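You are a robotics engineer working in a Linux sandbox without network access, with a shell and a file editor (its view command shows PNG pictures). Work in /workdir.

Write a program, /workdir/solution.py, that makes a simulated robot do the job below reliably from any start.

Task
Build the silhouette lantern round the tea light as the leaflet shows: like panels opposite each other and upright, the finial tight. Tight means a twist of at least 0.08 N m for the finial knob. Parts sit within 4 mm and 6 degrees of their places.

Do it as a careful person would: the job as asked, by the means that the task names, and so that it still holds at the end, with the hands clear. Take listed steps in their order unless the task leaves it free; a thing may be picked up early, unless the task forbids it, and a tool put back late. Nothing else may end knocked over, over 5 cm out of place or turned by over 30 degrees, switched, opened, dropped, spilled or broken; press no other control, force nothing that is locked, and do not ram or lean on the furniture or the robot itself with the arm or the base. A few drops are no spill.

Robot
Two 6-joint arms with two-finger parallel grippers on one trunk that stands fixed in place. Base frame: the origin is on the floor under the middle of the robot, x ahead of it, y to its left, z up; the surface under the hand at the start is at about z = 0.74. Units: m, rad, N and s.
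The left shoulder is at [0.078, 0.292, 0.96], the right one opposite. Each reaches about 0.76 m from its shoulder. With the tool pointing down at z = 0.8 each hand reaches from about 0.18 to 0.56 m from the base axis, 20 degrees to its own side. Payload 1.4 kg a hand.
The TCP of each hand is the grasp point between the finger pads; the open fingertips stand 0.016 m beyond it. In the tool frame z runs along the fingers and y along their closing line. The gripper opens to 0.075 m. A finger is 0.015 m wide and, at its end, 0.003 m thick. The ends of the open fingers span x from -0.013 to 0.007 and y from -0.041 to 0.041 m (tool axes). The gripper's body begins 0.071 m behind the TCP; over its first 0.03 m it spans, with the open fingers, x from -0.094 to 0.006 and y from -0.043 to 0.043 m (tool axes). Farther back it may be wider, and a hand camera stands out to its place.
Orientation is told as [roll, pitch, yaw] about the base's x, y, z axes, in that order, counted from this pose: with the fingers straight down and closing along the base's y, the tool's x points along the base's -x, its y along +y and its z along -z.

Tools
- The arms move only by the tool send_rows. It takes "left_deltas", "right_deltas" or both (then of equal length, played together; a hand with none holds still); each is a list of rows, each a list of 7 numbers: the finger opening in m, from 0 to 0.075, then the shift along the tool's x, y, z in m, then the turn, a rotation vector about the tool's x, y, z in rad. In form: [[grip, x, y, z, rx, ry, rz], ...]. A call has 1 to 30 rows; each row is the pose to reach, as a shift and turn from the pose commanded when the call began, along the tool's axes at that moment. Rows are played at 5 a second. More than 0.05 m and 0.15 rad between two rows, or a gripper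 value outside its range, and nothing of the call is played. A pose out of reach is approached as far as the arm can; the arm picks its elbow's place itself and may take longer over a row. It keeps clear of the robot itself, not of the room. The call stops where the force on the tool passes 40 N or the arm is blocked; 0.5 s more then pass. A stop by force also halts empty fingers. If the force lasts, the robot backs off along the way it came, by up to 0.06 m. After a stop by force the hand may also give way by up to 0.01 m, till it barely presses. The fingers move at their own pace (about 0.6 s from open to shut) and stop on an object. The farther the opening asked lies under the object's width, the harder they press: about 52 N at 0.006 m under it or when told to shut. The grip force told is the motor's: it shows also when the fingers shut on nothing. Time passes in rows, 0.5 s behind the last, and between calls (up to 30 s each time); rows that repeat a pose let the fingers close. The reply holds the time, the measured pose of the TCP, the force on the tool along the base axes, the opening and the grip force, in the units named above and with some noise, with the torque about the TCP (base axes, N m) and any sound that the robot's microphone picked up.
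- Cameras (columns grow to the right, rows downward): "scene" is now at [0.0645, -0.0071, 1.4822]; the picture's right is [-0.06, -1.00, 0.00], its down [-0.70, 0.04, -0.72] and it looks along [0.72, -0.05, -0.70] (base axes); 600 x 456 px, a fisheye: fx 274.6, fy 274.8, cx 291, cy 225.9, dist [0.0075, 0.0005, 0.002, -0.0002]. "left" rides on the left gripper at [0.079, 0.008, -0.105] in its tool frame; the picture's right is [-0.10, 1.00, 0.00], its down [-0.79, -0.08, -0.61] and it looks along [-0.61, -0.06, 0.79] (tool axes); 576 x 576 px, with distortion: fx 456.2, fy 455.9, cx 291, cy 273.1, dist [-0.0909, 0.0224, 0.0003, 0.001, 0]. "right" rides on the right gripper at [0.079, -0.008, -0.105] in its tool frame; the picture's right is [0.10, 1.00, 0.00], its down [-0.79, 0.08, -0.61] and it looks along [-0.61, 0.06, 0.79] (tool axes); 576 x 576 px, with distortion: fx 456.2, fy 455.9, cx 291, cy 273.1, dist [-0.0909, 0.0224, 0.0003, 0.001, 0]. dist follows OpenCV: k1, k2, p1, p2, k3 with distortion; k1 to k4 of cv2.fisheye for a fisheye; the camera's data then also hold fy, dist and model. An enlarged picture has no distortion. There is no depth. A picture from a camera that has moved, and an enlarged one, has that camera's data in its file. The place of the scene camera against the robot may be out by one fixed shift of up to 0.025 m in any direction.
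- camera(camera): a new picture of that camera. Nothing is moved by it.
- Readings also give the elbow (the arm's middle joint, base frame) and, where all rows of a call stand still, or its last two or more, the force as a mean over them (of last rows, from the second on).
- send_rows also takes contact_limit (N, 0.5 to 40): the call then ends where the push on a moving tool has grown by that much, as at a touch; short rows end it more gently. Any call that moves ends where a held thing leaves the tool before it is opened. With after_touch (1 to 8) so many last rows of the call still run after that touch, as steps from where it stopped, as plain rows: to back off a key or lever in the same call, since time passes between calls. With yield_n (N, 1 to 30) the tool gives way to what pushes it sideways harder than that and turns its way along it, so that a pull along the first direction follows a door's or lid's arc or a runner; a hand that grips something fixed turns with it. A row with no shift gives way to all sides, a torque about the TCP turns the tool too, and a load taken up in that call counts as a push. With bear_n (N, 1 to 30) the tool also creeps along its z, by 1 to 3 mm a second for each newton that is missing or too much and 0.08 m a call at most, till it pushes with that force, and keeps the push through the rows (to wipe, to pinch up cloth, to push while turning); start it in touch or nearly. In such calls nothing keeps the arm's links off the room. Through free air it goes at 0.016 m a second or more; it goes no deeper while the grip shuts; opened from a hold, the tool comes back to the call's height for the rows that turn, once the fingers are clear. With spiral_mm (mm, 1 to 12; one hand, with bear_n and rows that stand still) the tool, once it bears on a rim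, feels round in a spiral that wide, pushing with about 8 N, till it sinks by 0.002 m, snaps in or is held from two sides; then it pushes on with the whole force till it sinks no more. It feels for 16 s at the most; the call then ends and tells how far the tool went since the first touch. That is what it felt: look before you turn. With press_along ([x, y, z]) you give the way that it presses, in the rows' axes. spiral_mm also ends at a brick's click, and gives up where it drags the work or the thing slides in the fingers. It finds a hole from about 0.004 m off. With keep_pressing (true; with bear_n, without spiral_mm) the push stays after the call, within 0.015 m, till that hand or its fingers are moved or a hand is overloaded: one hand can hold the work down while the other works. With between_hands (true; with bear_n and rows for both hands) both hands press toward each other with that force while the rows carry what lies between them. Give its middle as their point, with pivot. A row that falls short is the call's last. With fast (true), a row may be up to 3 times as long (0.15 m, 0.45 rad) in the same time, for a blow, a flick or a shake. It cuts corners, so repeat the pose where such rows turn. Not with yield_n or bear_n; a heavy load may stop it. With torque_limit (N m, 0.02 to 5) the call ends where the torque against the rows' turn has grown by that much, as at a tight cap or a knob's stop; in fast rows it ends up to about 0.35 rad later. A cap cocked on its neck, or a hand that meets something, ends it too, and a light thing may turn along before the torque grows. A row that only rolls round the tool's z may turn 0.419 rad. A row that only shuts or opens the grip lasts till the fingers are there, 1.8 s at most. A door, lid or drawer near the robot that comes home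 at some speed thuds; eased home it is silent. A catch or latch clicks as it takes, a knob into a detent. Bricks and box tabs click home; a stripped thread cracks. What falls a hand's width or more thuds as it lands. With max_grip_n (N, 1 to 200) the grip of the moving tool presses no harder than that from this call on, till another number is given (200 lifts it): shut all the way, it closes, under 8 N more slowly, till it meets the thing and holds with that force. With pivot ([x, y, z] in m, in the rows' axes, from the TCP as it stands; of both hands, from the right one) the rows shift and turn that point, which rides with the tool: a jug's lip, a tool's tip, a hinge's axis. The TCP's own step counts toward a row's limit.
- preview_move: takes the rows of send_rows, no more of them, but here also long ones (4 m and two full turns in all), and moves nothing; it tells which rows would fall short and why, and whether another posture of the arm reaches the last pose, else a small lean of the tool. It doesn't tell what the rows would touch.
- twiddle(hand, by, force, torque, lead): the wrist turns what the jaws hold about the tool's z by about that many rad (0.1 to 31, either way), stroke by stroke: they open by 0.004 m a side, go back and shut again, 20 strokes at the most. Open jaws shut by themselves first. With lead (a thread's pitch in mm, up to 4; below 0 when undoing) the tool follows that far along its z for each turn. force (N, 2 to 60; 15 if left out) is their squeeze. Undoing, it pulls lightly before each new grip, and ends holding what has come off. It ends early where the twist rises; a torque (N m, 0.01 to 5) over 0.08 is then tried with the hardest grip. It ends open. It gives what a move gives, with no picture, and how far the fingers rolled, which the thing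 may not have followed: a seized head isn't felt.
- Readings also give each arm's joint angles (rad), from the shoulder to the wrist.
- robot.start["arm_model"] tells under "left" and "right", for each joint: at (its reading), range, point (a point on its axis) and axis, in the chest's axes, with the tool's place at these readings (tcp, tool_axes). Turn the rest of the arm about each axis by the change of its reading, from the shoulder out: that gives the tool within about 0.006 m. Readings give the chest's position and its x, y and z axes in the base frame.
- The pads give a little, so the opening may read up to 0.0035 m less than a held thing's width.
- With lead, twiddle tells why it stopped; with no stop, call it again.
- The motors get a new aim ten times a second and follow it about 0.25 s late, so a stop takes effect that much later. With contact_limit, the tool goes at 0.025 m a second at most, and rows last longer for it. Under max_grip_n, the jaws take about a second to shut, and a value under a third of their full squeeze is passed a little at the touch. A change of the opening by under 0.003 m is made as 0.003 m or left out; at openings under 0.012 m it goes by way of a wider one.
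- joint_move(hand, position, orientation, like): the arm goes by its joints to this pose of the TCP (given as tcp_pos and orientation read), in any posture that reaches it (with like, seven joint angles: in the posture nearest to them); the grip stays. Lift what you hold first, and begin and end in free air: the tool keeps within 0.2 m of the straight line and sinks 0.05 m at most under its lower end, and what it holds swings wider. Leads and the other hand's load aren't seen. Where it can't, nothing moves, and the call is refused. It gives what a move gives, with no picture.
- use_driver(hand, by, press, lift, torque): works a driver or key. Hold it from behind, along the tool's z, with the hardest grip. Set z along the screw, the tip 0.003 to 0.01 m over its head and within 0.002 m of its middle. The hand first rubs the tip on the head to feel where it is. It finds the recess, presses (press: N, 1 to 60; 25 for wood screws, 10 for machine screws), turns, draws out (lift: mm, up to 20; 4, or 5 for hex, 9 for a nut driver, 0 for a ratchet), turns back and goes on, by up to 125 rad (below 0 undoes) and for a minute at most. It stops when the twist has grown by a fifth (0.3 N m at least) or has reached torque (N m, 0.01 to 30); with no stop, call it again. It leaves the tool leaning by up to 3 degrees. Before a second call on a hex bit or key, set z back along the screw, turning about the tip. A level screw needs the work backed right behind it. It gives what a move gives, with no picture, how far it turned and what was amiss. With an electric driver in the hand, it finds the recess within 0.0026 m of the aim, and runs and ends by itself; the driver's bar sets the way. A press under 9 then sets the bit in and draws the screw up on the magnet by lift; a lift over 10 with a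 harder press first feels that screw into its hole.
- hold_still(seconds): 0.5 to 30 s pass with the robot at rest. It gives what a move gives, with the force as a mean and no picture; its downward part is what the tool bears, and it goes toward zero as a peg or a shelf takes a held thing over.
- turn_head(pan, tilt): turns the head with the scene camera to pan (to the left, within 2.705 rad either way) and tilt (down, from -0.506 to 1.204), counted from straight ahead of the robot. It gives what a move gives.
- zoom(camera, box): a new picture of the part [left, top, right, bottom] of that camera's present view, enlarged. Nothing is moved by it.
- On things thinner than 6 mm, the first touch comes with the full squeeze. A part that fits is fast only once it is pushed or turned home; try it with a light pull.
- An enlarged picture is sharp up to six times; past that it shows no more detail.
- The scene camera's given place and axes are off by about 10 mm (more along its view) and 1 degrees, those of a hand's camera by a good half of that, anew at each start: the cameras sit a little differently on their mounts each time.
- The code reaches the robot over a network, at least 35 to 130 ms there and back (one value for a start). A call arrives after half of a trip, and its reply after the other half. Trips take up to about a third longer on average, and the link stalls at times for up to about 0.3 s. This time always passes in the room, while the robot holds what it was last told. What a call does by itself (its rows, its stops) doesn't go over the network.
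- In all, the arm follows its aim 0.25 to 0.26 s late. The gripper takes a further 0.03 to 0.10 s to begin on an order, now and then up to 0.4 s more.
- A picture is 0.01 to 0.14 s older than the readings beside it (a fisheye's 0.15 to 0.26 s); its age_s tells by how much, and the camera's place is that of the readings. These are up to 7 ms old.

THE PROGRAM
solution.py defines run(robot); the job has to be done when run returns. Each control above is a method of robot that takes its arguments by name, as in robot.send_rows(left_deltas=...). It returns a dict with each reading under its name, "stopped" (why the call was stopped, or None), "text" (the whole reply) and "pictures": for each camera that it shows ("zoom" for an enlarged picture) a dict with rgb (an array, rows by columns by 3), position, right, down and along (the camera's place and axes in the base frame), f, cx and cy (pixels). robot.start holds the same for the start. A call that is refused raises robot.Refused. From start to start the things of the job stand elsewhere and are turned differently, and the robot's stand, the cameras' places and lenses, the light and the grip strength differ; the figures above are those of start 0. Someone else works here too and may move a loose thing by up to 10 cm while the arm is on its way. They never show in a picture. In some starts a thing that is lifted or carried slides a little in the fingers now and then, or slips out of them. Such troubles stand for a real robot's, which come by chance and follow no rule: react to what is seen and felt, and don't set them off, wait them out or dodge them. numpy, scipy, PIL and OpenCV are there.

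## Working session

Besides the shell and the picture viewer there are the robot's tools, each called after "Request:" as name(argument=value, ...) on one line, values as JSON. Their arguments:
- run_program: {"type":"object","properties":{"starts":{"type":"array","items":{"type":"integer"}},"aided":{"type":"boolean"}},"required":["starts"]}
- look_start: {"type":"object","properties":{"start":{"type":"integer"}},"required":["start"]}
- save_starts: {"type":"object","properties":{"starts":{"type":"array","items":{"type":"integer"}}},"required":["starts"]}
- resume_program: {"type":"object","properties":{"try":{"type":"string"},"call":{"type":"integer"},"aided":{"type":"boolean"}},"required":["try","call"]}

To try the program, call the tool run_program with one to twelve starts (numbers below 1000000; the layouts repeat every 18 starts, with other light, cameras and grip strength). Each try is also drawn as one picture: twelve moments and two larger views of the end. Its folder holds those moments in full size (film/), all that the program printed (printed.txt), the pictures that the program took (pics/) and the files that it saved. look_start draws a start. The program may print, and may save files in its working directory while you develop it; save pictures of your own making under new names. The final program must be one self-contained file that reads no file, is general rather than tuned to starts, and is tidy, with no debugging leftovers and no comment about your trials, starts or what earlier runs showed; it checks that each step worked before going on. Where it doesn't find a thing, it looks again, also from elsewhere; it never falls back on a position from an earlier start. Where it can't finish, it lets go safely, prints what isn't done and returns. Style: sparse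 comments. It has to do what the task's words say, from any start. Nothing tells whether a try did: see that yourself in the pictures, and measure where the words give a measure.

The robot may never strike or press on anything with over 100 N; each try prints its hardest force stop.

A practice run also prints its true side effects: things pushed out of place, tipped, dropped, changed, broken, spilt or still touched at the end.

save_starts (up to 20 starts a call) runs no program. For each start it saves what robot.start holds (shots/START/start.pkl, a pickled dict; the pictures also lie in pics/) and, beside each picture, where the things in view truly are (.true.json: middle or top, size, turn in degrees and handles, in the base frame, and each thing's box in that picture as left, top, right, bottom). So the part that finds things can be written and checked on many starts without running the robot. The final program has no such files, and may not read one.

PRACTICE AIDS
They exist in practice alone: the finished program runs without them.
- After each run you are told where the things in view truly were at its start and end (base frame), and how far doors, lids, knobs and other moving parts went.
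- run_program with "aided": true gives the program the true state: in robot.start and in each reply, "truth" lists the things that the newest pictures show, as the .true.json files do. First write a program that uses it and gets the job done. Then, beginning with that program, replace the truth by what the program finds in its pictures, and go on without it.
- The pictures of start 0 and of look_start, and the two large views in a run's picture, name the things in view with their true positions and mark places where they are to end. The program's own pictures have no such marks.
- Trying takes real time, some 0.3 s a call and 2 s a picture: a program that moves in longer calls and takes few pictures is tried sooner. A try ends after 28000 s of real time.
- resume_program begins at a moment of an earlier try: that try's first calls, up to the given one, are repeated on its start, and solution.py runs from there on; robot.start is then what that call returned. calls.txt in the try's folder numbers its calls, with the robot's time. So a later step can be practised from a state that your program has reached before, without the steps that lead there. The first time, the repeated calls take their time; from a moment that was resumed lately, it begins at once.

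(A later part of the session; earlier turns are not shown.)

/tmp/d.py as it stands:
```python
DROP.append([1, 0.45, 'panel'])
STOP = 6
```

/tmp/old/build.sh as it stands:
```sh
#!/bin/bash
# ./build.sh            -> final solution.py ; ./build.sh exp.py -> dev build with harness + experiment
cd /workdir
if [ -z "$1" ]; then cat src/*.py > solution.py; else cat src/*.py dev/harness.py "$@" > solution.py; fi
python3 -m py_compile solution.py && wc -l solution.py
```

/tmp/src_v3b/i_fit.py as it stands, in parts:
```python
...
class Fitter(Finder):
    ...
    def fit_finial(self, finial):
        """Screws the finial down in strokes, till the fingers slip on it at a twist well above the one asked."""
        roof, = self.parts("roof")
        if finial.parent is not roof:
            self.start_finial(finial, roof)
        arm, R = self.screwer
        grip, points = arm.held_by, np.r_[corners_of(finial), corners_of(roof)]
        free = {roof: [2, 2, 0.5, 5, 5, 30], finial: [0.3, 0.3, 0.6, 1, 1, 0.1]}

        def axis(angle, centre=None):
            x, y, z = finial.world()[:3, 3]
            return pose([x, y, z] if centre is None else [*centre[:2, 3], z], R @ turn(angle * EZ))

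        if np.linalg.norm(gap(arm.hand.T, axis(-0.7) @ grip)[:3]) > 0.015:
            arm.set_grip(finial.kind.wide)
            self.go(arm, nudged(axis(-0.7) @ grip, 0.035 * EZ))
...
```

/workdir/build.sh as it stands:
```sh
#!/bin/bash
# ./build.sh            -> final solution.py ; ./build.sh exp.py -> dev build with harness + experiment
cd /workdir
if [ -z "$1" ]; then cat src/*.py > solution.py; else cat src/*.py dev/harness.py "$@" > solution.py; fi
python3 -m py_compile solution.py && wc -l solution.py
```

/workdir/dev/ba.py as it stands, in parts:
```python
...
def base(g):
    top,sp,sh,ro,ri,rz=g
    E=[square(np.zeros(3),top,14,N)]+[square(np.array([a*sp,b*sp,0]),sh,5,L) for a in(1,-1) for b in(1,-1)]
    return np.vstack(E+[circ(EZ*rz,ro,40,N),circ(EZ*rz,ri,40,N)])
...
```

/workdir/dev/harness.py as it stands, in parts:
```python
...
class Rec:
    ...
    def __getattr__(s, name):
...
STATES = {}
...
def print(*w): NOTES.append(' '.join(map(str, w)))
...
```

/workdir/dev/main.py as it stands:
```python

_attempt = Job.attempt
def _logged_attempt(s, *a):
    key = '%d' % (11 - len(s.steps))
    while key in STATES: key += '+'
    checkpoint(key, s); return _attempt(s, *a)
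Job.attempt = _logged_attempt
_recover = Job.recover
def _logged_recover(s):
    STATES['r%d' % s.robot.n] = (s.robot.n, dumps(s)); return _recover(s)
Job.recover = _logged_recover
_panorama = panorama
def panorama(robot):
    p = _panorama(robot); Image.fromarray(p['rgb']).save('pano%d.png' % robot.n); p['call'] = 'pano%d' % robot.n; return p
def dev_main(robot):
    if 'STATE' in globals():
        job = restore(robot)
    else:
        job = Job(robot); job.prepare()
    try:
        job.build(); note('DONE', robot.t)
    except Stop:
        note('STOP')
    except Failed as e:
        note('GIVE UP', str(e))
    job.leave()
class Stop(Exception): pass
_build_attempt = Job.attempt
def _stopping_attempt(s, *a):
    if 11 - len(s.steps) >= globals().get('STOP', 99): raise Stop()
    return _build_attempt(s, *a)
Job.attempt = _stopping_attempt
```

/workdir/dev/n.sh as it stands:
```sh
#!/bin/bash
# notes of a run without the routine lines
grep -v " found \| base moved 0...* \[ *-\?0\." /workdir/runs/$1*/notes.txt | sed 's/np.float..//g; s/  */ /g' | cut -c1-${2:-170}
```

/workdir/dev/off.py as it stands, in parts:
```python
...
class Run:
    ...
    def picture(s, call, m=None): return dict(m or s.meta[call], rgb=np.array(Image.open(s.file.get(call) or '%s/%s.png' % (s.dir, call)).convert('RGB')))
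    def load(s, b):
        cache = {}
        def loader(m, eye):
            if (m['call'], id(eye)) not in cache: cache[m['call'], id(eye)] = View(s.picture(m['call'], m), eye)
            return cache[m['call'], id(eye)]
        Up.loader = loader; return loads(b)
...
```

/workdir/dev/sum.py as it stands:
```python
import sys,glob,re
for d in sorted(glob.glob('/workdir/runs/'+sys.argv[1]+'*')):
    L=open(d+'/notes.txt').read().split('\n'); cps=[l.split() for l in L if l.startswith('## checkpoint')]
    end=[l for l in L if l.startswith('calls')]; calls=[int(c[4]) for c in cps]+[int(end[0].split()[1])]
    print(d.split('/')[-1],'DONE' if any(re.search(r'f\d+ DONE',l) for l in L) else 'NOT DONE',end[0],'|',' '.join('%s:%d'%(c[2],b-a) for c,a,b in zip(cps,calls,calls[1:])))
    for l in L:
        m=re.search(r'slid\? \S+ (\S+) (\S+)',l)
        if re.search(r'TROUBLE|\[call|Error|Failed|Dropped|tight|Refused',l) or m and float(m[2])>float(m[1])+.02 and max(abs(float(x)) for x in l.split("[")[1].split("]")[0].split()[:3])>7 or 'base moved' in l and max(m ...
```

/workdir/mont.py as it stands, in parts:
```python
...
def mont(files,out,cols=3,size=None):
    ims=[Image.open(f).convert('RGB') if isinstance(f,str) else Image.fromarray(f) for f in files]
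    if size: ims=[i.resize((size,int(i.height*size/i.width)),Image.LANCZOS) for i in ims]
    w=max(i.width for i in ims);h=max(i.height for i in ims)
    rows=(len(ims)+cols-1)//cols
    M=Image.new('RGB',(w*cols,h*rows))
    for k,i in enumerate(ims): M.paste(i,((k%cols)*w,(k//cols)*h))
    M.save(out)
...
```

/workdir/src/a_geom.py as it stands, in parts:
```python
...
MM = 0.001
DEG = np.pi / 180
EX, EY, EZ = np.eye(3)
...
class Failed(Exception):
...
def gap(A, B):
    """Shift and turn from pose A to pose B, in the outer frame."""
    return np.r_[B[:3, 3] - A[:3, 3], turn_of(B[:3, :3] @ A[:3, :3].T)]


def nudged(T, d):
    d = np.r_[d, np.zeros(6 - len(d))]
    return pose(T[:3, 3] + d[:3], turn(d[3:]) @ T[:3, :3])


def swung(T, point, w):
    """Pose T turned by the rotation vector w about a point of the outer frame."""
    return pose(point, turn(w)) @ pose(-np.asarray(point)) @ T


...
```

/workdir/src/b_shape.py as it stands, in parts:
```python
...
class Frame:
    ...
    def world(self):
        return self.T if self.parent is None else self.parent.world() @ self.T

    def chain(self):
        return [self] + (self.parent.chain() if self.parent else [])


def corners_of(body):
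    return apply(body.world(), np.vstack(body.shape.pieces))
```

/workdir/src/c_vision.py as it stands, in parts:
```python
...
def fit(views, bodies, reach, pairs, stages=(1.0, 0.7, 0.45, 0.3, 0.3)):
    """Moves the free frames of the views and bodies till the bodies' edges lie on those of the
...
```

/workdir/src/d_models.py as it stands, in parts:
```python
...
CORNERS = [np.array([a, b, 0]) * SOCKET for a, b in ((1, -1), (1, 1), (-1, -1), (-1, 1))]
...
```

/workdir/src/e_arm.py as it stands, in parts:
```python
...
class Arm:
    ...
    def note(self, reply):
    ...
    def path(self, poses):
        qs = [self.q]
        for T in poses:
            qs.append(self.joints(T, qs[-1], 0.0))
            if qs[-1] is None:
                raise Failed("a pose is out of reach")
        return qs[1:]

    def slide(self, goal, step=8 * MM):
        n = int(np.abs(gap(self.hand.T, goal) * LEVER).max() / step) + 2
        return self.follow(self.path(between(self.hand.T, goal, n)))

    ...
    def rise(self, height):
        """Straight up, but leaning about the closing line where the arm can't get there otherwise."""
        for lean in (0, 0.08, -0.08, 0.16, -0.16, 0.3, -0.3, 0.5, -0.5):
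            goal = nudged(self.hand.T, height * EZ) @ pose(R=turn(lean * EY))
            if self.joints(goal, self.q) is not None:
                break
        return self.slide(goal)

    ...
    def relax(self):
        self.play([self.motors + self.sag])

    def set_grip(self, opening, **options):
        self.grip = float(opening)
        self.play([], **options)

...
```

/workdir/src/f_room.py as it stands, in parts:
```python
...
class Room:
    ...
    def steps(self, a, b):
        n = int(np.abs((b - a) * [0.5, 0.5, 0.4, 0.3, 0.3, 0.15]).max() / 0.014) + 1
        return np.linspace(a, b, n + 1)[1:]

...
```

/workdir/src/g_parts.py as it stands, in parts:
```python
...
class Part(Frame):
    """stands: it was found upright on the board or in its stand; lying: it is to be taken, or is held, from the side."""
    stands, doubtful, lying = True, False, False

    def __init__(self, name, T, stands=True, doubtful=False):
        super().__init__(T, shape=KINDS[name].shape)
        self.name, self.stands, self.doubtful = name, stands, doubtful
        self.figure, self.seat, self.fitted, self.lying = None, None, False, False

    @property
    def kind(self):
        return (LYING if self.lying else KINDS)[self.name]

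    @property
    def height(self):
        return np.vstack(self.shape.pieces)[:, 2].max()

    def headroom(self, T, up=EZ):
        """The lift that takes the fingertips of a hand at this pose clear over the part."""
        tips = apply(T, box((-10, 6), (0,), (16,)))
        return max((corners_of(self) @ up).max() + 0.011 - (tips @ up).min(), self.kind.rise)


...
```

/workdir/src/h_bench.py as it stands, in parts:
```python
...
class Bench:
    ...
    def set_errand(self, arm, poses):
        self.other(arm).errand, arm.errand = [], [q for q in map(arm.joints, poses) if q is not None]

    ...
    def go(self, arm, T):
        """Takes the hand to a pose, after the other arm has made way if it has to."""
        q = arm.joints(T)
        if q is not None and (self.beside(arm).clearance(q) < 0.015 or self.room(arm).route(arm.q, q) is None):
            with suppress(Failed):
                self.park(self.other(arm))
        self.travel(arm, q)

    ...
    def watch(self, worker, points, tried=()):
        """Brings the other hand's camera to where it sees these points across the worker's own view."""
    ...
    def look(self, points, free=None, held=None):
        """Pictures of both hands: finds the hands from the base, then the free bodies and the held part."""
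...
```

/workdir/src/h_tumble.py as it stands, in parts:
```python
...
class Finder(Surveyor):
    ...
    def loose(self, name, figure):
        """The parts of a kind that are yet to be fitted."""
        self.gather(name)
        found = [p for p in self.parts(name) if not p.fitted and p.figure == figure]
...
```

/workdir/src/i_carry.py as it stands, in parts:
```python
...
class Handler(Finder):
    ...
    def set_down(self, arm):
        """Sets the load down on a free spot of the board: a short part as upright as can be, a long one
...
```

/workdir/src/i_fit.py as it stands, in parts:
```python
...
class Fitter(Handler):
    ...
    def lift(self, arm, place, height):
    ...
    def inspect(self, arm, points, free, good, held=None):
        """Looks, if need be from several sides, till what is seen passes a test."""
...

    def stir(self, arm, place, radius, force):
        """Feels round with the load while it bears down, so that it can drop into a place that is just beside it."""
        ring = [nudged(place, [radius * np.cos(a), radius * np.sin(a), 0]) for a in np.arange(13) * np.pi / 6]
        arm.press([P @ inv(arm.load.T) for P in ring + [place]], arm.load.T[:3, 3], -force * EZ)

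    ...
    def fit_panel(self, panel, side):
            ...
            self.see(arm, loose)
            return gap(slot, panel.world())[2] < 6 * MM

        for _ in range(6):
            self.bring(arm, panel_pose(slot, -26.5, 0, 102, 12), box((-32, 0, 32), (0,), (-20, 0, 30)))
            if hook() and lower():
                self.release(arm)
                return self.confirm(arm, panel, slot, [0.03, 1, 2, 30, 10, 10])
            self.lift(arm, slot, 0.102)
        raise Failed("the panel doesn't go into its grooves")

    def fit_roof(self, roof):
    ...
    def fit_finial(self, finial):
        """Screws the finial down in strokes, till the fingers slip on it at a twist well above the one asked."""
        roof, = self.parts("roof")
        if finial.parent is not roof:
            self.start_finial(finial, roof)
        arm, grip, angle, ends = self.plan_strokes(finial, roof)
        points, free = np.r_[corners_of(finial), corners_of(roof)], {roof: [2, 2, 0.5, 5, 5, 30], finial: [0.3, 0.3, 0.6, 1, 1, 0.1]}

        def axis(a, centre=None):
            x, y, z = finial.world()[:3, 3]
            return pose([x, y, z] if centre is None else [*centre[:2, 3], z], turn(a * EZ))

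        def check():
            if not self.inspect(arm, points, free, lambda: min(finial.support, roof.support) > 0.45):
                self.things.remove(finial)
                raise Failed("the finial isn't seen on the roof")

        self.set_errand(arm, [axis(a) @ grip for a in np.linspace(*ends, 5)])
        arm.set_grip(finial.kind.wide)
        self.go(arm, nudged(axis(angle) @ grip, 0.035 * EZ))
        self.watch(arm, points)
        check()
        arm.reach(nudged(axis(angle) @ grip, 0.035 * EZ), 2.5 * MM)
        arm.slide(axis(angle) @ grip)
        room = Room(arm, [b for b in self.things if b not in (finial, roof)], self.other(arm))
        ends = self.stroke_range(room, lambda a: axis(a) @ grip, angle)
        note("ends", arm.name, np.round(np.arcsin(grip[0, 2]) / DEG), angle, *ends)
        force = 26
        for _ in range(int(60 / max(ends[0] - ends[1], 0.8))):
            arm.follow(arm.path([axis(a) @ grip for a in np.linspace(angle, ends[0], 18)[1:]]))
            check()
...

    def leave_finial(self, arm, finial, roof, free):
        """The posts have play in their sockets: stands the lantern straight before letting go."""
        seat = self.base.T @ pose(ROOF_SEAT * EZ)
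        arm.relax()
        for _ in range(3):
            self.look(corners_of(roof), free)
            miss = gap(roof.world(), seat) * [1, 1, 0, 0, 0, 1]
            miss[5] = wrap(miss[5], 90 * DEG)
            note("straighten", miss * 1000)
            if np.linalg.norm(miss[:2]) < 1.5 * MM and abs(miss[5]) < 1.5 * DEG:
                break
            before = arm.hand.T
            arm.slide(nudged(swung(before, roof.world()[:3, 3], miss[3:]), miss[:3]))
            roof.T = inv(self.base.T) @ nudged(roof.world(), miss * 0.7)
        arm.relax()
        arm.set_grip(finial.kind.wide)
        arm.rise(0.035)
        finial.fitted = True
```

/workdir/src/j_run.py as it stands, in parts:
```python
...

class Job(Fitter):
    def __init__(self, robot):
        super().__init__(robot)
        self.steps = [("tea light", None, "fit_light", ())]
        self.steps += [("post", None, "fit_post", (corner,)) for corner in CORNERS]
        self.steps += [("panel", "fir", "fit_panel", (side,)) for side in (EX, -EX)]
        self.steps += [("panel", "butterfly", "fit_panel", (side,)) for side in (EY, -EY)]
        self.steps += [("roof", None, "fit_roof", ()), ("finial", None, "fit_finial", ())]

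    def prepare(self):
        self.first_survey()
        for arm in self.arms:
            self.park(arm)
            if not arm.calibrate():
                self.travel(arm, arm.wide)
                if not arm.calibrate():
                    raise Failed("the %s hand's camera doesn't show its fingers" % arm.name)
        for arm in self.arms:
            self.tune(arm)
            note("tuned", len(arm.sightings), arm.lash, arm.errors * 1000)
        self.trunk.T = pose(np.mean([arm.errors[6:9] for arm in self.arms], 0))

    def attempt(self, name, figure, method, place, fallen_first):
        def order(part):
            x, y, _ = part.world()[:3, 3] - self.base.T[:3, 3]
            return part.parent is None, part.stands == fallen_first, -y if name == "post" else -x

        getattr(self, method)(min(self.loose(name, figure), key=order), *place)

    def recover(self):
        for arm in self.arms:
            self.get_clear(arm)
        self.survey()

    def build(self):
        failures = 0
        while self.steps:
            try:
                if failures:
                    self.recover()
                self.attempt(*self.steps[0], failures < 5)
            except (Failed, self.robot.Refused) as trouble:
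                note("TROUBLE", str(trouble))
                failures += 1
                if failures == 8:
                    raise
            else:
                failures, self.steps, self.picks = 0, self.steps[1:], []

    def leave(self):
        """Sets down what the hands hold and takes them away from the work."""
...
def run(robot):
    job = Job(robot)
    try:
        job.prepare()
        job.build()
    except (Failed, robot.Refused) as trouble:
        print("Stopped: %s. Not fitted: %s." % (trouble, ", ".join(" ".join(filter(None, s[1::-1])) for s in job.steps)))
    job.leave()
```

```bash
cd /workdir && python3 - <<'EOF'
import sys; sys.path.insert(0,'/workdir')
from dev.ed import *
p='src/i_fit.py'
sub(p,"    def stir(self",'''    def verify(self, arm, free):
        """Makes sure that these parts are still in the lantern; one that isn't has to be found and fitted anew."""
        points = np.vstack([corners_of(part) for part in free])
        if not self.inspect(arm, points, free, lambda: min(part.support for part in free) > 0.42):
            lost = min(free, key=lambda part: part.support)
            lost.fitted, self.things = False, [b for b in self.things if lost not in b.chain()]
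            raise Failed("the %s isn't seen in its place" % lost.name)

    def stir(self''')
sub(p,"            self.lift(arm, slot, 0.102)\n","            self.lift(arm, slot, 0.102)\n            self.verify(arm, loose)\n")
cut(p,"        def check():\n","        self.set_errand(arm, [axis(a)","")
sub(p,"        points, free = np.r_[corners_of(finial), corners_of(roof)], {roof:","        free = {roof:")
sub(p,"        self.watch(arm, points)\n        check()\n","        self.watch(arm, np.r_[corners_of(finial), corners_of(roof)])\n        self.verify(arm, free)\n")
sub(p,"            check()\n","            self.verify(arm, free)\n")
cut(p,"    def leave_finial",None,'''    def leave_finial(self, arm, finial, roof, free):
        """The posts have play in their sockets: stands the lantern straight before letting go."""
        def askew(shift, angle):
            miss = gap(roof.world(), self.base.T @ roof.seat) * [1, 1, 0, 0, 0, 1]
            note("straighten", miss * 1000)
            return miss * (np.linalg.norm(miss[:2]) > shift * MM or abs(miss[5]) > angle * DEG)

        arm.relax()
        for _ in range(3):
            self.look(corners_of(roof), free)
            miss = askew(1.5, 1.5)
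            if not miss.any():
                break
            arm.slide(nudged(swung(arm.hand.T, roof.world()[:3, 3], miss[3:]), miss[:3]))
        arm.relax()
        arm.set_grip(finial.kind.wide)
        arm.rise(0.035)
        self.verify(arm, free)
        if askew(3.3, 5).any():
            raise Failed("the lantern doesn't stand straight")
        finial.fitted = True
''')
p='src/j_run.py'
cut(p,"class Job","    def prepare",'''class Step:
    def __init__(self, name, fit, *place, figure=None):
        self.name, self.fit, self.place, self.figure = name, fit, place, figure
        self.part, self.failures = None, 0

    def __str__(self):
        return "%s %s" % (self.figure, self.name) if self.figure else self.name


class Job(Fitter):
    def __init__(self, robot):
        super().__init__(robot)
        self.steps = [Step("tea light", self.fit_light),
                      *(Step("post", self.fit_post, corner) for corner in CORNERS),
                      *(Step("panel", self.fit_panel, side, figure="fir") for side in (EX, -EX)),
                      *(Step("panel", self.fit_panel, side, figure="butterfly") for side in (EY, -EY)),
                      Step("roof", self.fit_roof), Step("finial", self.fit_finial)]

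    def pending(self):
        return [step for step in self.steps if step.part is None or not step.part.fitted]

''')
cut(p,"    def attempt","    def recover",'''    def attempt(self, step):
        """Fits the part in the hand, else one that has fallen, as long as there is hope for that, else the next in line."""
        def order(part):
            x, y, _ = part.world()[:3, 3] - self.base.T[:3, 3]
            return part.parent is None, part.stands == (step.failures < 6), -y if step.name == "post" else -x

        for arm in self.arms:
            if arm.load and (arm.load.name != step.name or step.failures == 5):
                self.set_down(arm)
        part = min(self.loose(step.name, step.figure), key=order)
        step.fit(part, *step.place)
        step.part, self.picks = part, []

''')
cut(p,"    def build","    def leave",'''    def build(self):
        troubled = False
        while self.pending():
            step = self.pending()[0]
            try:
                if troubled:
                    self.recover()
                self.attempt(step)
                troubled = False
            except (Failed, self.robot.Refused) as trouble:
                note("TROUBLE", str(trouble))
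                troubled, step.failures = True, step.failures + 1
                if step.failures == 9:
                    raise

''')
sub(p,'''", ".join(" ".join(filter(None, s[1::-1])) for s in job.steps)))''','''", ".join(map(str, job.pending()))))''')
sub('src/g_parts.py',"    stands, doubtful, lying = True, False, False\n","")
s=open('dev/main.py').read().replace("11 - len(s.steps)","s.steps.index(a[0])"); open('dev/main.py','w').write(s)
EOF
grep -n "roof.T = inv" bak/../src/i_fit.py; grep -n "SWAYS" src/*.py; cat dev/main.py
```

```text
src/g_parts.py:47:SWAYS = {POST: grid([0], [0], [0], span(0.036, 0.004), span(0.036, 0.004), [0]),
src/h_bench.py:194:        for body in [b for b in free if b.shape in SWAYS and b.seat is not None]:
src/h_bench.py:196:            body.T = inv(body.parent.world()) @ seek(sure, body, self.bodies(), body.world() @ SWAYS[body.shape])[0]

_attempt = Job.attempt
def _logged_attempt(s, *a):
    key = '%d' % (s.steps.index(a[0]))
    while key in STATES: key += '+'
    checkpoint(key, s); return _attempt(s, *a)
Job.attempt = _logged_attempt
_recover = Job.recover
def _logged_recover(s):
    STATES['r%d' % s.robot.n] = (s.robot.n, dumps(s)); return _recover(s)
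Job.recover = _logged_recover
_panorama = panorama
def panorama(robot):
    p = _panorama(robot); Image.fromarray(p['rgb']).save('pano%d.png' % robot.n); p['call'] = 'pano%d' % robot.n; return p
def dev_main(robot):
    if 'STATE' in globals():
        job = restore(robot)
    else:
        job = Job(robot); job.prepare()
    try:
        job.build(); note('DONE', robot.t)
    except Stop:
        note('STOP')
    except Failed as e:
        note('GIVE UP', str(e))
    job.leave()
class Stop(Exception): pass
_build_attempt = Job.attempt
def _stopping_attempt(s, *a):
    if s.steps.index(a[0]) >= globals().get('STOP', 99): raise Stop()
    return _build_attempt(s, *a)
Job.attempt = _stopping_attempt
```

```bash
cd /workdir && cat > dev/drop.py <<'EOF'

# dev only: makes the fingers let go in the middle of a call, as a slip would. DROP rows: [step, nth play with load, share]
DROP = []
_play = Arm.play
CUR = [0]
_drop_attempt = Job.attempt
def _attempt_noting_step(s, step):
    CUR[0] = s.steps.index(step)
    if not DROP and globals().get('RANDOM') and not STATES.get('drops'):
        rng = np.random.default_rng(); STATES['drops'] = (0, b'')
        for group in RANDOM: DROP.append([int(rng.choice(group)), int(rng.random() < .65), rng.uniform(.15, .95)])
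        note('DROPS', DROP)
    return _drop_attempt(s, step)
Job.attempt = _attempt_noting_step
def _dropping_play(s, aims, rest=1, **options):
    if DROP and s.load and len(aims) > 1 and DROP[0][0] == CUR[0]:
        DROP[0][1] -= 1
        if DROP[0][1] < 0:
            _, _, share = DROP.pop(0); r = s.robot; send = r.__getattr__('send_rows'); width = s.load.kind.width
            def fake(**k):
                key = s.name + '_deltas'; rows = [list(x) for x in k[key]]; n = min(int(share * len(rows)), len(rows) - 1)
                rows = rows[:n + 3]
                for x in rows[n:]: x[0] = width + 0.008
                del r.send_rows; send(**{key: rows}); note('DROPPED', s.load.name, n, len(k[key]))
                send(**{key: [[width + 0.008] + [0] * 6] * 3})
                return dict(send(**{key: [[0] * 7] * 8}), stopped='the held thing left the tool')
            r.send_rows = fake
    return _play(s, aims, rest, **options)
Arm.play = _dropping_play
EOF
echo "RANDOM = [[0, 1, 2, 3, 4], [5, 6, 7, 8], [9, 10]]" > /tmp/d.py; ./build.sh dev/drop.py /tmp/d.py dev/main.py; sed -i 's/TROUBLE|/TROUBLE|DROP|GIVE|examined|/' dev/sum.py
```

```text
2578 solution.py
```

Request:
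run_program(starts=[83,87,86,76])

```text
start 83: the program ran to its end; ended at 2853 s after 1135 calls; force stops 0; side effects: none; picture: runs/032_start83/film.png
truly, at the start (base frame, m): battery tea light middle [0.287, 0.045, 0.766], turned 170.0 degrees; corner post middle [0.477, 0.198, 0.803], turned -90.0 degrees; corner post middle [0.477, 0.153, 0.803], turned -90.0 degrees; corner post middle [0.477, 0.108, 0.803], turned -90.0 degrees; corner post middle [0.477, 0.063, 0.803], turned -90.0 degrees; fir tree panel middle [0.505, -0.22, 0.792], turned -90.0 degrees; butterfly panel middle [0.505, -0.32, 0.792], turned -90.0 degrees; fir tree panel middle [0.415, -0.32, 0.792], turned -90.0 degrees; butterfly panel middle [0.415, -0.22, 0.792], turned -90.0 degrees; lantern roof middle [0.325, -0.348, 0.776], turned -86.0 degrees; lantern base middle [0.422, -0.07, 0.765], turned -90.0 degrees; green job board middle [0.392, -0.07, 0.756], turned -90.0 degrees; lantern leaflet middle [0.693, -0.075, 0.873], turned -85.0 degrees
truly, at the end (base frame, m): battery tea light middle [0.422, -0.071, 0.792], turned 80.0 degrees; corner post middle [0.492, -0.08, 0.755], turned -175.0 degrees; corner post middle [0.458, -0.106, 0.809], turned -90.0 degrees; corner post middle [0.458, -0.034, 0.809], turned 0.0 degrees; corner post middle [0.386, -0.106, 0.809], turned -180.0 degrees; fir tree panel middle [0.504, -0.22, 0.792], turned -90.0 degrees; butterfly panel middle [0.504, -0.32, 0.792], turned -90.0 degrees; fir tree panel middle [0.413, -0.32, 0.792], turned -90.0 degrees; butterfly panel middle [0.413, -0.22, 0.792], turned -90.0 degrees; lantern roof middle [0.325, -0.348, 0.776], turned -86.0 degrees; finial knob middle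 [0.54, 0.232, 0.764], turned 2.0 degrees; pendant box middle [0.422, -0.76, 0.749], turned -86.0 degrees
1127 f174 GIVE UP the post isn't where it was

start 87: the program ran to its end; ended at 1737 s after 979 calls; force stops 0; side effects: none; picture: runs/032_start87/film.png
truly, at the start (base frame, m): battery tea light middle [0.36, 0.136, 0.766], turned 162.0 degrees; corner post middle [0.427, 0.198, 0.803], turned -90.0 degrees; corner post middle [0.427, 0.153, 0.803], turned -90.0 degrees; corner post middle [0.427, 0.108, 0.803], turned -90.0 degrees; corner post middle [0.427, 0.063, 0.803], turned -90.0 degrees; fir tree panel middle [0.455, -0.22, 0.792], turned -90.0 degrees; butterfly panel middle [0.455, -0.32, 0.792], turned -90.0 degrees; fir tree panel middle [0.365, -0.32, 0.792], turned -90.0 degrees; butterfly panel middle [0.365, -0.22, 0.792], turned -90.0 degrees; lantern roof middle [0.287, -0.234, 0.776], turned 78.0 degrees; finial knob middle [0.365, 0.08, 0.764], turned 95.0 degrees; lantern base middle [0.372, -0.07, 0.765], turned -90.0 degrees; green job board middle [0.342, -0.07, 0.756], turned -90.0 degrees; lantern leaflet middle [0.646, -0.162, 0.873], turned -99.0 degrees
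truly, at the end (base frame, m): battery tea light middle [0.371, -0.07, 0.792], turned 138.0 degrees; corner post middle [0.408, -0.106, 0.809], turned -180.0 degrees; corner post middle [0.408, -0.034, 0.809], turned -180.0 degrees; corner post middle [0.336, -0.106, 0.809], turned 0.0 degrees; corner post middle [0.336, -0.034, 0.809], turned -90.0 degrees; fir tree panel middle [0.408, -0.07, 0.818], turned -90.0 degrees; fir tree panel middle [0.336, -0.07, 0.818], turned 89.0 degrees; butterfly panel middle [0.373, -0.106, 0.818], turned -179.0 degrees; lantern roof middle [0.263, -0.041, 0.773], turned 0.0 degrees; finial knob middle [0.262, -0.001, 0.762], turned 177.0 degrees; pendant box middle [0.372, -0.76, 0.749], turned -86.0 degrees; wax tin middle [0.462, -0.76, 0.748], turned -90.0 degrees
 972 f452 set down 1.14 [271.6  27.2 749.3] [-0.02  0.    1.  ]

start 86: the program ran to its end; ended at 1565 s after 651 calls; force stops 0; side effects: none; picture: runs/032_start86/film.png
truly, at the start (base frame, m): battery tea light middle [0.258, 0.208, 0.766], turned -112.0 degrees; corner post middle [0.427, 0.247, 0.803], turned -90.0 degrees; corner post middle [0.427, 0.202, 0.803], turned -90.0 degrees; corner post middle [0.427, 0.157, 0.803], turned -90.0 degrees; corner post middle [0.427, 0.112, 0.803], turned -90.0 degrees; fir tree panel middle [0.455, -0.17, 0.792], turned -90.0 degrees; butterfly panel middle [0.455, -0.27, 0.792], turned -90.0 degrees; fir tree panel middle [0.365, -0.27, 0.792], turned -90.0 degrees; butterfly panel middle [0.365, -0.17, 0.792], turned -90.0 degrees; lantern roof middle [0.267, -0.21, 0.776], turned -90.0 degrees; finial knob middle [0.385, 0.178, 0.764], turned -88.0 degrees; lantern base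 middle [0.372, -0.02, 0.765], turned -90.0 degrees; green job board middle [0.342, -0.02, 0.756], turned -90.0 degrees; lantern leaflet middle [0.64, -0.038, 0.873], turned -93.0 degrees
truly, at the end (base frame, m): battery tea light middle [0.372, -0.019, 0.792], turned 8.0 degrees; corner post middle [0.408, -0.056, 0.809], turned 0.0 degrees; corner post middle [0.408, 0.016, 0.809], turned 180.0 degrees; corner post middle [0.336, -0.056, 0.809], turned -90.0 degrees; corner post middle [0.336, 0.016, 0.809], turned 0.0 degrees; fir tree panel middle [0.459, -0.047, 0.753], turned -180.0 degrees; butterfly panel middle [0.453, -0.27, 0.792], turned -90.0 degrees; fir tree panel middle [0.408, -0.02, 0.818], turned -90.0 degrees; butterfly panel middle [0.363, -0.17, 0.792], turned -90.0 degrees; lantern roof middle [0.267, -0.21, 0.776], turned -90.0 degrees; finial knob middle [0.385, 0.178, 0.764], turned -88.0 degrees; pendant box middle [0.372, -0.71, 0.749], turned -86.0 degrees; wax tin middle [0.462, -0.71, 0.748], turned -90.0 degrees
 650 f218 GIVE UP no way to take and place the panel

start 76: the program ran to its end; ended at 1540 s after 837 calls; force stops 0; side effects: none; picture: runs/032_start76/film.png
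truly, at the start (base frame, m): battery tea light middle [0.338, 0.155, 0.766], turned -35.0 degrees; corner post middle [0.427, 0.197, 0.803], turned -90.0 degrees; corner post middle [0.427, 0.152, 0.803], turned -90.0 degrees; corner post middle [0.427, 0.107, 0.803], turned -90.0 degrees; corner post middle [0.427, 0.062, 0.803], turned -90.0 degrees; fir tree panel middle [0.455, -0.22, 0.792], turned -90.0 degrees; butterfly panel middle [0.455, -0.32, 0.792], turned -90.0 degrees; fir tree panel middle [0.365, -0.32, 0.792], turned -90.0 degrees; butterfly panel middle [0.365, -0.22, 0.792], turned -90.0 degrees; lantern roof middle [0.267, -0.26, 0.776], turned -90.0 degrees; finial knob middle [0.284, 0.192, 0.764], turned -103.0 degrees; lantern base middle [0.372, -0.07, 0.765], turned -90.0 degrees; green job board middle [0.342, -0.07, 0.756], turned -90.0 degrees; lantern leaflet middle [0.644, -0.128, 0.873], turned -87.0 degrees
truly, at the end (base frame, m): battery tea light middle [0.371, -0.069, 0.792], turned -96.0 degrees; corner post middle [0.408, -0.106, 0.809], turned -1.0 degrees; corner post middle [0.408, -0.034, 0.809], turned 179.0 degrees; corner post middle [0.335, -0.106, 0.809], turned 179.0 degrees; corner post middle [0.336, -0.033, 0.809], turned 179.0 degrees; fir tree panel middle [0.336, -0.069, 0.818], turned 89.0 degrees; butterfly panel middle [0.371, -0.106, 0.818], turned -1.0 degrees; lantern roof middle [0.372, -0.07, 0.883], turned 0.0 degrees; finial knob middle [0.372, -0.07, 0.92], turned -17.0 degrees; pendant box middle [0.372, -0.76, 0.749], turned -86.0 degrees; lantern base middle [0.372, -0.07, 0.765], turned -90.0 degrees
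 835 f394 DONE 1529.5
```

```bash
cd /workdir; for s in 83 87 86 76; do echo "== $s"; dev/n.sh 032_start$s 140 | grep "DROP\|TROUBLE\|examined\|tumbled\|meeting\|set down\|GIVE\|\[call\|spot.* 0\.[0-4]\|Error" ; done
```

```text
== 83
 63 f24 DROPS [[1, 1, 0.5710485470385103], [7, 1, 0.40623473076070815], [9, 1, 0.8501055330716114]]
 67 f25 spot tea light 0.7 [ 0.8 0.1 0.9 0.5 2.2 -0. ]
 [call 97 send_rows] None | heard: thud
 97 f39 DROPPED post 15 27
 99 f39 TROUBLE the post has slipped out of the fingers
 125 f39 tumbled post 0.54 [515.6 -52.1 750.3] 0.0443
 134 f41 examined post [(0.28), (0.72)] [ 68.9 47.2 -26. ] 0.0283
 134 f41 TROUBLE no way to take and place the post
 156 f41 tumbled post 0.55 [497.2 -64.8 778. ] 0.67
 165 f43 examined post [(0.12), (0.7)] [ 80.5 -63.2 -27.8] 0.0299
 165 f43 TROUBLE no way to take and place the post
 188 f43 tumbled post 0.53 [512.9 -52.5 753.7] 0.1
 197 f45 examined post [(0.29), (0.38)] [ 69. 46.9 -27.6] 0.15
 197 f45 tumbled post 0.28 [420.6 1.1 770.1] -0.31
 [call 199 send_rows] None | left hand out of reach, approached as far as the arm can: row 1 (row 1: the arm can't take that pose from this 
 205 f47 examined post [(0.25), (0.57)] [-53.8 61.5 -5.6] 0.0168
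 205 f47 TROUBLE no way to take and place the post
 227 f47 tumbled post 0.54 [498.5 -63.1 775.2] 0.68
 236 f49 examined post [(0.16), (0.73)] [ 79.4 -64.1 -22.4] 0.0087
 236 f49 TROUBLE no way to take and place the post
 258 f49 tumbled post 0.56 [501.4 -69. 771.7] 0.68
 267 f51 examined post [(0.14), (0.7)] [ 78.8 -64.6 -21.2] -0.0051
 267 f51 TROUBLE no way to take and place the post
 289 f51 tumbled post 0.54 [501.1 -61.6 770.5] 0.65
 298 f53 examined post [(0.11), (0.78)] [ 67.4 43.9 -20.8] -0.0204
 301 f54 spot post 0.93 [ 1.1 1.6 0.6 0.8 -0.2 0.3]
 340 f74 TROUBLE no way to take and place the post
 364 f74 tumbled post 0.42 [500. -47.5 773.3] 0.74
 373 f76 examined post [(0.17), (0.61)] [ 63.8 -53.1 -1.6] -0.18
 373 f76 TROUBLE no way to take and place the post
 395 f76 tumbled post 0.41 [498.7 -64.9 776.5] 0.8
 404 f78 examined post [(0.31), (0.56)] [69.3 40.4 -8.3] -0.17
 404 f78 TROUBLE no way to take and place the post
 426 f78 tumbled post 0.42 [498.4 -60.3 775.1] 0.79
 435 f80 examined post [(0.21), (0.42)] [ 76.2 -63.5 -24.1] 0.12
 435 f80 tumbled post 0.25 [ 196.3 -461.2 755. ] 0.17
 441 f82 examined post [(0.12), (0.42)] [-247.8 -353.5 65.6] -0.88
 443 f82 tumbled post 0.27 [464.8 9.8 772.4] 0.56
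 449 f84 examined post [(0.15), (0.77)] [-54.8 60.7 -3.5] 0.0135
 449 f84 TROUBLE no way to take and place the post
 471 f84 tumbled post 0.41 [514.9 -87. 752.5] -0.043
 480 f86 examined post [(0.23), (0.78)] [ 64.4 43.1 -18.3] -0.0091
 480 f86 TROUBLE no way to take and place the post
 502 f86 tumbled post 0.4 [498.6 -43.3 775.1] 0.71
 511 f88 examined post [(0.18), (0.4)] [ 63.5 -52.1 -7.4] -0.0102
 511 f88 tumbled post 0.27 [427.4 0.9 763.6] -0.23
 517 f90 examined post [(0.2), (0.57)] [ 53.5 48.5 -27.4] -0.0155
 517 f90 TROUBLE no way to take and place the post
 539 f90 tumbled post 0.42 [498.4 -50.7 775.8] 0.74
 548 f92 examined post [(0.18), (0.75)] [ 68.3 43.9 -21.6] 0.0146
 582 f111 TROUBLE no way to take and place the post
 604 f111 tumbled post 0.41 [496.2 -52.9 779. ] 0.77
 613 f113 examined post [(0.16), (0.4)] [ 78.3 -63.9 -24.2] 0.11
 613 f113 tumbled post 0.28 [425.2 1.1 768.5] -0.32
 619 f115 examined post [(0.29), (0.34)] [55.8 59.6 -9.1] -0.0482
 621 f115 tumbled post 0.16 [502.5 149.1 752.8] -0.0224
 621 f115 tumbled post 0.17 [500.7 183.7 756.5] 0.0267
 623 f115 tumbled post 0.23 [505.5 -95.4 758.1] 0.0677
 630 f117 examined post [(0.22), (0.61)] [ 67.4 40.7 -20.7] -0.0014
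 630 f117 TROUBLE no way to take and place the post
 652 f117 tumbled post 0.39 [490.4 -52.4 787.3] 0.77
 661 f119 examined post [(0.18), (0.39)] [ 69. 43.2 -12.9] -0.19
 661 f119 tumbled post 0.26 [ 198.5 -462.8 748.9] 0.0343
 667 f121 examined post [(0.26), (0.51)] [-253. -331.5 -8.9] 0.92
 667 f121 TROUBLE no way to take and place the post
 688 f121 tumbled post 0.43 [497.1 -53.4 777.5] 0.76
 697 f123 examined post [(0.13), (0.63)] [ 67.3 43.8 -19.9] 0.0046
 697 f123 TROUBLE no way to take and place the post
 719 f123 tumbled post 0.44 [498.9 -53.8 774.8] 0.75
 728 f125 examined post [(0.15), (0.64)] [ 68.1 43. -21.6] -0.0085
 728 f125 TROUBLE no way to take and place the post
 750 f125 tumbled post 0.43 [498.4 -53.9 776.6] 0.76
 759 f127 examined post [(0.18), (0.78)] [ 67.8 45.6 -23.5] -0.0162
 759 f127 TROUBLE no way to take and place the post
 782 f127 tumbled post 0.38 [489.7 -58.5 789. ] 0.78
 789 f129 examined post [(0.23), (0.6)] [ 68.1 47.1 -22.3] -0.0428
 826 f146 TROUBLE no way to take and place the post
 848 f146 tumbled post 0.43 [498.5 -53.6 775.8] 0.76
 857 f148 examined post [(0.15), (0.48)] [ 77.7 -64.2 -23. ] 0.1
 857 f148 tumbled post 0.29 [ 500. -114.7 774. ] 0.81
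 864 f150 examined post [(0.23), (0.66)] [ 67.6 43.3 -20.5] 0.0049
 864 f150 TROUBLE no way to take and place the post
 886 f150 tumbled post 0.44 [499. -53.4 774.5] 0.75
 895 f152 examined post [(0.14), (0.58)] [ 69.5 43.9 -26.9] 0.0047
 895 f152 TROUBLE no way to take and place the post
 918 f152 tumbled post 0.42 [495.2 -52.3 780.1] 0.76
 927 f154 examined post [(0.18), (0.41)] [ 66.7 42.2 -11. ] -0.17
 927 f154 tumbled post 0.25 [419.2 1. 772.1] -0.31
 933 f156 examined post [(0.19), (0.29)] [ 56.9 50.4 -23.7] -0.0444
 935 f156 tumbled post 0.16 [443.8 16.8 764.3] 0.38
 935 f156 tumbled post 0.18 [474.5 5.7 760.3] 0.15
 937 f156 tumbled post 0.23 [506.8 -48.5 752.8] -0.0589
 943 f158 examined post [(0.43), (0.25)] [ 64. 45.2 -21.5] -0.0381
 943 f158 tumbled post 0.19 [ 421.5 -110.6 752.6] 0.1
 945 f158 tumbled post 0.16 [476.1 -26. 749.5] 0.0025
 945 f158 tumbled post 0.15 [474.3 -80.2 768.1] 0.34
 947 f158 tumbled post 0.22 [440.4 2.5 755.1] 0.14
 954 f160 examined post [(0.11), (0.55)] [-52.2 59.3 -8.7] -0.0025
 954 f160 TROUBLE no way to take and place the post
 977 f160 tumbled post 0.44 [500.5 -53.4 772.6] 0.74
 986 f162 examined post [(0.17), (0.76)] [ 69.3 44. -24.3] 0.0098
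 986 f162 TROUBLE no way to take and place the post
1008 f162 tumbled post 0.38 [490.1 -57. 787.6] 0.76
1017 f164 examined post [(0.18), (0.69)] [ 80.8 -64.5 -25.3] -0.0149
1020 f165 spot post 0.4 [ 9.7 -0.1 -4.2 0.3 2.4 -0. ]
1020 f165 TROUBLE the post isn't where it was
1047 f165 tumbled post 0.41 [481.4 -68.1 799.9] -0.77
1056 f167 examined post [(0.13), (0.3)] [ 76.5 -66.7 -25.1] 0.0339
1056 f167 tumbled post 0.23 [416.6 0.6 772. ] -0.33
1062 f169 examined post [(0.28), (0.59)] [-52.3 60.4 -6.6] 0.0163
1062 f169 TROUBLE no way to take and place the post
1084 f169 tumbled post 0.42 [499.7 -59.2 775.1] 0.78
1093 f171 examined post [(0.15), (0.65)] [ 77.6 -64.7 -21.4] -0.0036
1093 f171 TROUBLE no way to take and place the post
1115 f171 tumbled post 0.39 [495.2 -50.9 780.3] 0.76
1124 f173 examined post [(0.15), (0.76)] [ 70.4 44.8 -25.1] 0.0016
1127 f174 spot post 0.38 [-8.7 -0. 7.2 -0. -5.6 0.1]
1127 f174 TROUBLE the post isn't where it was
1127 f174 GIVE UP the post isn't where it was
== 87
 62 f24 DROPS [[0, 1, 0.8133711650046035], [6, 0, 0.9362989824799911], [10, 1, 0.9452957052616315]]
 [call 72 send_rows] None | heard: thud
 72 f25 DROPPED tea light 24 30
 74 f25 TROUBLE the tea light has slipped out of the fingers
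 100 f25 tumbled tea light 0.78 [357. 43. 761.3] 0.12
 109 f27 examined tea light [(0.36), (0.76)] [-28.3 89.2 -5.1] -0.0267
 123 f29 spot tea light 0.61 [ 0.4 -1.5 -0.9 -52.8 13.3 -0.5]
 123 f29 meeting inf None
 123 f29 set down 2.84 [250.6 -6.1 752.7] [-0.08 -0.19 0.98]
 129 f29 TROUBLE the tea light is to be taken anew
 150 f31 examined tea light [(0.8), (0.73)] [-127.8 48.8 -26.6] 1.0
 274 f100 spot post 0.79 [-1.1 0.1 -0.2 1.8 -3.2 -0.3]
 351 f140 spot panel 0.94 [ 1.6 0.3 0. -62.6 0.1 4.9]
 400 f172 spot panel 0.88 [ 0.5 -2.4 0.1 49.6 0.5 3.2]
 406 f172 DROPPED panel 6 7
 408 f172 TROUBLE the panel has slipped out of the fingers
 429 f174 examined panel [(1.01), (0.96)] [ -6.5 -241.3 -25.7] 0.99
 481 f202 spot panel 0.76 [ 0.7 -3.3 -0. -11. 0.3 5.6]
 532 f239 spot panel 0.92 [ 2.5 0.1 -0.2 2.4 -0.6 7.1]
 572 f269 spot roof 0.85 [-0.5 -0.1 0.3 -1. 1.5 3.9]
 [call 616 send_rows] stopped in row 9 (left hand): the held thing left the tool; the commanded pose is now the measured one | stopped in ro
 616 f289 TROUBLE the finial has slipped out of the fingers
 642 f289 tumbled finial 0.57 [380.1 112.9 764.6] 0.81
 649 f291 examined finial [(0.3), (0.81)] [ -6.9 159. -15.1] -0.033
 660 f292 DROPPED finial 8 9
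 662 f292 TROUBLE the finial has slipped out of the fingers
 686 f292 tumbled finial 0.57 [380.1 113. 764.7] 0.79
 693 f294 examined finial [(0.27), (0.81)] [ -6.7 159.2 -15. ] -0.0349
 696 f295 spot finial 0.79 [-1.2 0.2 -1.5 6. -3.9 0.9]
 706 f296 spot finial 0.7 [-0. 1.3 -0.5 2.9 19.6 0.1]
 706 f296 meeting inf None
 706 f296 set down 11.98 [378.8 103.5 762. ] [-0.89 0.45 0. ]
 [call 707 send_rows] stopped in row 4 (left hand): the held thing left the tool; the commanded pose is now the measured one | stopped in ro
 707 f296 TROUBLE the finial has slipped out of the fingers
 733 f296 tumbled finial 0.61 [375.2 94.6 761. ] 0.84
 740 f298 examined finial [(0.35), (0.82)] [-14.2 139.1 -18. ] 0.19
 751 f300 meeting inf None
 751 f300 set down 5.08 [259.6 -12. 753.6] [-0.15 -0.38 0.91]
 757 f300 TROUBLE the finial is to be taken anew
 778 f302 examined finial [(0.84), (0.78)] [-117.8 58.2 -26.5] 1.0
 789 f303 TROUBLE the fingers don't get hold of the finial
 815 f305 examined finial [(0.82), (0.76)] [-105.6 56. -26.6] 1.0
 818 f306 spot finial 0.84 [ 2.5 2.2 1.1 0.3 -4.5 0. ]
 883 f398 TROUBLE the finial isn't seen over the roof
 913 f416 TROUBLE the finial isn't seen over the roof
 942 f434 TROUBLE the finial isn't seen over the roof
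 971 f452 TROUBLE the finial isn't seen over the roof
 971 f452 GIVE UP the finial isn't seen over the roof
 972 f452 set down 1.14 [271.6 27.2 749.3] [-0.02 0. 1. ]
== 86
 62 f24 DROPS [[1, 0, 0.3698583875528566], [5, 1, 0.39100237140712935], [10, 0, 0.4281933775629425]]
 65 f25 spot tea light 0.72 [-0.3 0.1 -0.5 0.3 6.9 0. ]
 96 f43 spot post 0.69 [1.4 0. 0.3 2.6 6.6 0.7]
 101 f43 DROPPED post 2 8
 146 f68 spot post 0.88 [ 0.1 3.7 -0.3 6.3 -1.1 -0.2]
 189 f93 spot post 0.84 [-0.4 1.3 0.1 -0. -0.8 -0.3]
 233 f116 spot post 0.79 [ 0.37 0.13 -0.1 -0.94 0.07 -0.28]
 274 f136 DROPPED panel 4 12
 276 f136 TROUBLE the panel has slipped out of the fingers
 300 f138 examined panel [(0.2), (0.89)] [ 85.6 -69. -20.9] 0.0008
 300 f138 TROUBLE no way to take and place the panel
 321 f140 examined panel [(0.21), (0.88)] [ 85.5 -69.1 -21.7] 0.0022
 321 f140 TROUBLE no way to take and place the panel
 342 f142 examined panel [(0.19), (0.89)] [ 85.8 -69.2 -21. ] 0.0004
 342 f142 TROUBLE no way to take and place the panel
 363 f144 examined panel [(0.2), (0.89)] [ 85. 16.7 -21.1] 0.0008
 363 f144 TROUBLE no way to take and place the panel
 384 f146 examined panel [(0.21), (0.89)] [ 85.8 -69. -20.9] 0.0008
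 384 f146 TROUBLE no way to take and place the panel
 405 f148 examined panel [(0.22), (0.89)] [ 85.7 -68.9 -21.1] 0.0024
 481 f202 TROUBLE no way to take and place the panel
 503 f204 examined panel [(0.14), (0.86)] [ 87.1 15.3 -22.6] 0.004
 503 f204 TROUBLE no way to take and place the panel
 524 f206 examined panel [(0.16), (0.91)] [ 87.3 15. -22.2] 0.0059
 524 f206 TROUBLE no way to take and place the panel
 545 f208 examined panel [(0.15), (0.91)] [ 86.9 14.9 -22.4] 0.0054
 545 f208 TROUBLE no way to take and place the panel
 566 f210 examined panel [(0.17), (0.9)] [ 87.2 14.9 -22.4] 0.0057
 566 f210 TROUBLE no way to take and place the panel
 587 f212 examined panel [(0.15), (0.9)] [ 87.4 14.9 -22.6] 0.0052
 587 f212 TROUBLE no way to take and place the panel
 608 f214 examined panel [(0.18), (0.91)] [ 87.2 -71.1 -21.8] -0.0058
 608 f214 TROUBLE no way to take and place the panel
 629 f216 examined panel [(0.18), (0.92)] [ 86.9 15.2 -22.4] 0.0049
 629 f216 TROUBLE no way to take and place the panel
 650 f218 examined panel [(0.19), (0.9)] [ 87.5 -70.9 -22.1] -0.005
 650 f218 TROUBLE no way to take and place the panel
 650 f218 GIVE UP no way to take and place the panel
== 76
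 62 f24 DROPS [[1, 1, 0.2536407429825724], [8, 1, 0.15997057076721893], [10, 0, 0.7522348537788556]]
 65 f25 spot tea light 0.71 [ 0.3 -1.8 -0.7 2.8 3.5 -0. ]
 [call 96 send_rows] None | heard: thud
 96 f39 DROPPED post 6 24
 98 f39 TROUBLE the post has slipped out of the fingers
 124 f39 tumbled post 0.67 [552.3 198.9 765.7] 0.37
 130 f41 examined post [(0.26), (0.69)] [217.8 281.4 -30.6] 0.09
 140 f43 spot post 0.94 [ 0.2 2.9 -3.1 -3.2 1. 0.4]
 140 f43 meeting 2.36 [[ 0.33 -0.81 -0.48]
 147 f46 TROUBLE the post isn't seen in the other hand
 165 f47 spot post 0.94 [ -0. 0.5 0.4 136.5 2. 0.7]
 165 f47 meeting 2.31 [[ 0.35 -0.65 -0.67]
 440 f201 spot panel 0.84 [ 1.1 -2.3 -0.2 50. 0.2 3.7]
 480 f223 DROPPED panel 3 19
 482 f223 TROUBLE the panel has slipped out of the fingers
 508 f223 tumbled panel 0.86 [ 435. -199.4 748. ] 0.08
 514 f225 examined panel [(0.47), (0.79)] [ 96.9 -124.8 -4.4] -0.23
 517 f226 spot panel 0.84 [ 0.2 -0.5 0.3 4.1 -4.3 -3.3]
 526 f227 spot panel 0.89 [ 0.2 0.2 0.9 -5.4 0.4 2.5]
 526 f227 meeting 3.23 [[ 0.5 0.5 -0.7]
 529 f228 spot panel 0.94 [ 0.01 -0.25 0.32 0.43 -0.87 0.68]
 577 f264 spot roof 0.87 [ 2.1 0.3 0.5 -2.6 -4.4 4.1]
 611 f281 spot finial 0.91 [ 0.7 -1.1 -0.8 0.3 1. -0. ]
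 619 f281 DROPPED finial 6 9
 621 f281 TROUBLE the finial has slipped out of the fingers
 646 f283 examined finial [(0.91), (0.84)] [-87. 262. -26.6] 1.0
```

```bash
cd /workdir && dev/n.sh 032_start87 200 | awk '$1>=815 && $1<=915' | grep -v "slid?"; dev/n.sh 032_start87 200 | awk '$1>=815 && $1<=885' | grep "slid?" | cut -c1-150 | head -40
```

```text
 815 f305 examined finial [(0.82), (0.76)] [-105.6 56. -26.6] 1.0
 818 f306 spot finial 0.84 [ 2.5 2.2 1.1 0.3 -4.5 0. ]
 826 f306 take right 10.0 [ -4.7 6.6 0.4 -6.6 -6.7 -17.2] 0.025
 830 f307 watch 78 0.79 0.93
 836 f319 watch 76 1.09 0.88
 845 f331 line up [-1. 1.4 -1.6] [-16.7 -4.5 4.2] 0.69
 852 f335 line up [-0. -2.9 -0.4] [-20.2 -3.8 1.4] 0.76
 858 f340 line up [ 0.4 -0.6 -1.3] [-6.5 2.2 1.5] 0.69
 863 f350 watch 76 0.99 0.92
 867 f359 watch 71 0.92 0.9
 877 f380 watch 73 1.13 0.77
 881 f390 watch 77 1.19 0.92
 883 f398 TROUBLE the finial isn't seen over the roof
 901 f399 watch 74 0.87 0.92
 907 f407 watch 74 1.07 0.83
 911 f412 watch 75 1.22 0.91
 913 f416 TROUBLE the finial isn't seen over the roof
 838 f327 slid? strayed 0.39 0.42 [-1.2 3.9 0.1] [-0.2 0. 0.1 1.8 4.2 0. ]
 858 f340 slid? strayed 0.45 0.45 [ 0.07 0.29 -0.05] [-0.1 -0. 0.1 -1.5 0.2 -0. ]
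 861 f347 slid? slid 0.38 0.43 [0.31 0.39 0.65] [ -2.2 -0.4 2.8 2.6 -19.4 0. ]
 861 f348 slid? strayed 0.38 0.45 [0.37 0.59 0.82] [ -2.1 -0.4 2.7 3.5 -16.6 0. ]
 861 f349 slid? slid 0.38 0.43 [0.33 0.36 0.64] [ -2.2 -0.4 2.9 2.7 -17.8 -0. ]
 865 f358 slid? strayed 0.36 0.44 [-1.3 -4.2 13.6] [ 0.2 0.1 -0.3 1. 6.9 0. ]
 869 f366 slid? strayed 0.39 0.42 [ 3.3 -4.2 15.8] [ 1.2 0.2 -1.5 -2.6 9.7 -0. ]
 873 f371 slid? strayed 0.41 0.45 [-1. -1.5 -1.1] [ 0.3 0. -0.3 -1.1 0.8 -0. ]
 875 f379 slid? strayed 0.45 0.45 [ 0.2 -0.5 -0.12] [ 0.2 0. -0.2 -0.1 3.7 -0. ]
 879 f388 slid? slid 0.36 0.35 [-0.04 -0.12 -0.43] [ 2.6 0.5 -10.8 10.2 -33.4 -0. ]
 879 f389 slid? strayed 0.36 0.41 [ 2.4 -2.4 -10.7] [-0. 0. 0.1 1.7 -2.1 0. ]
 883 f398 slid? strayed 0.44 0.46 [-0.3 -3.2 6.8] [ 0.3 0. -0.3 0.1 -1.2 -0. ]
```

```bash
cd /workdir && cat > /tmp/v.py <<'EOF'
from dev.off import *
r=Run('032_start87')
ks=[k for k in sorted(r.file) if 816<k<880]
print(ks)
mont([(255*(r.picture(k)['rgb']/255)**.7).astype(np.uint8) for k in ks[:1]+ks[2:25]],'/tmp/a.png',6,330)
EOF
PYTHONPATH=/workdir python3 /tmp/v.py
```

```text
[818, 830, 831, 832, 833, 834, 836, 837, 838, 844, 845, 851, 852, 857, 858, 860, 861, 863, 864, 865, 867, 868, 869, 872, 873, 874, 875, 877, 878, 879]
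```

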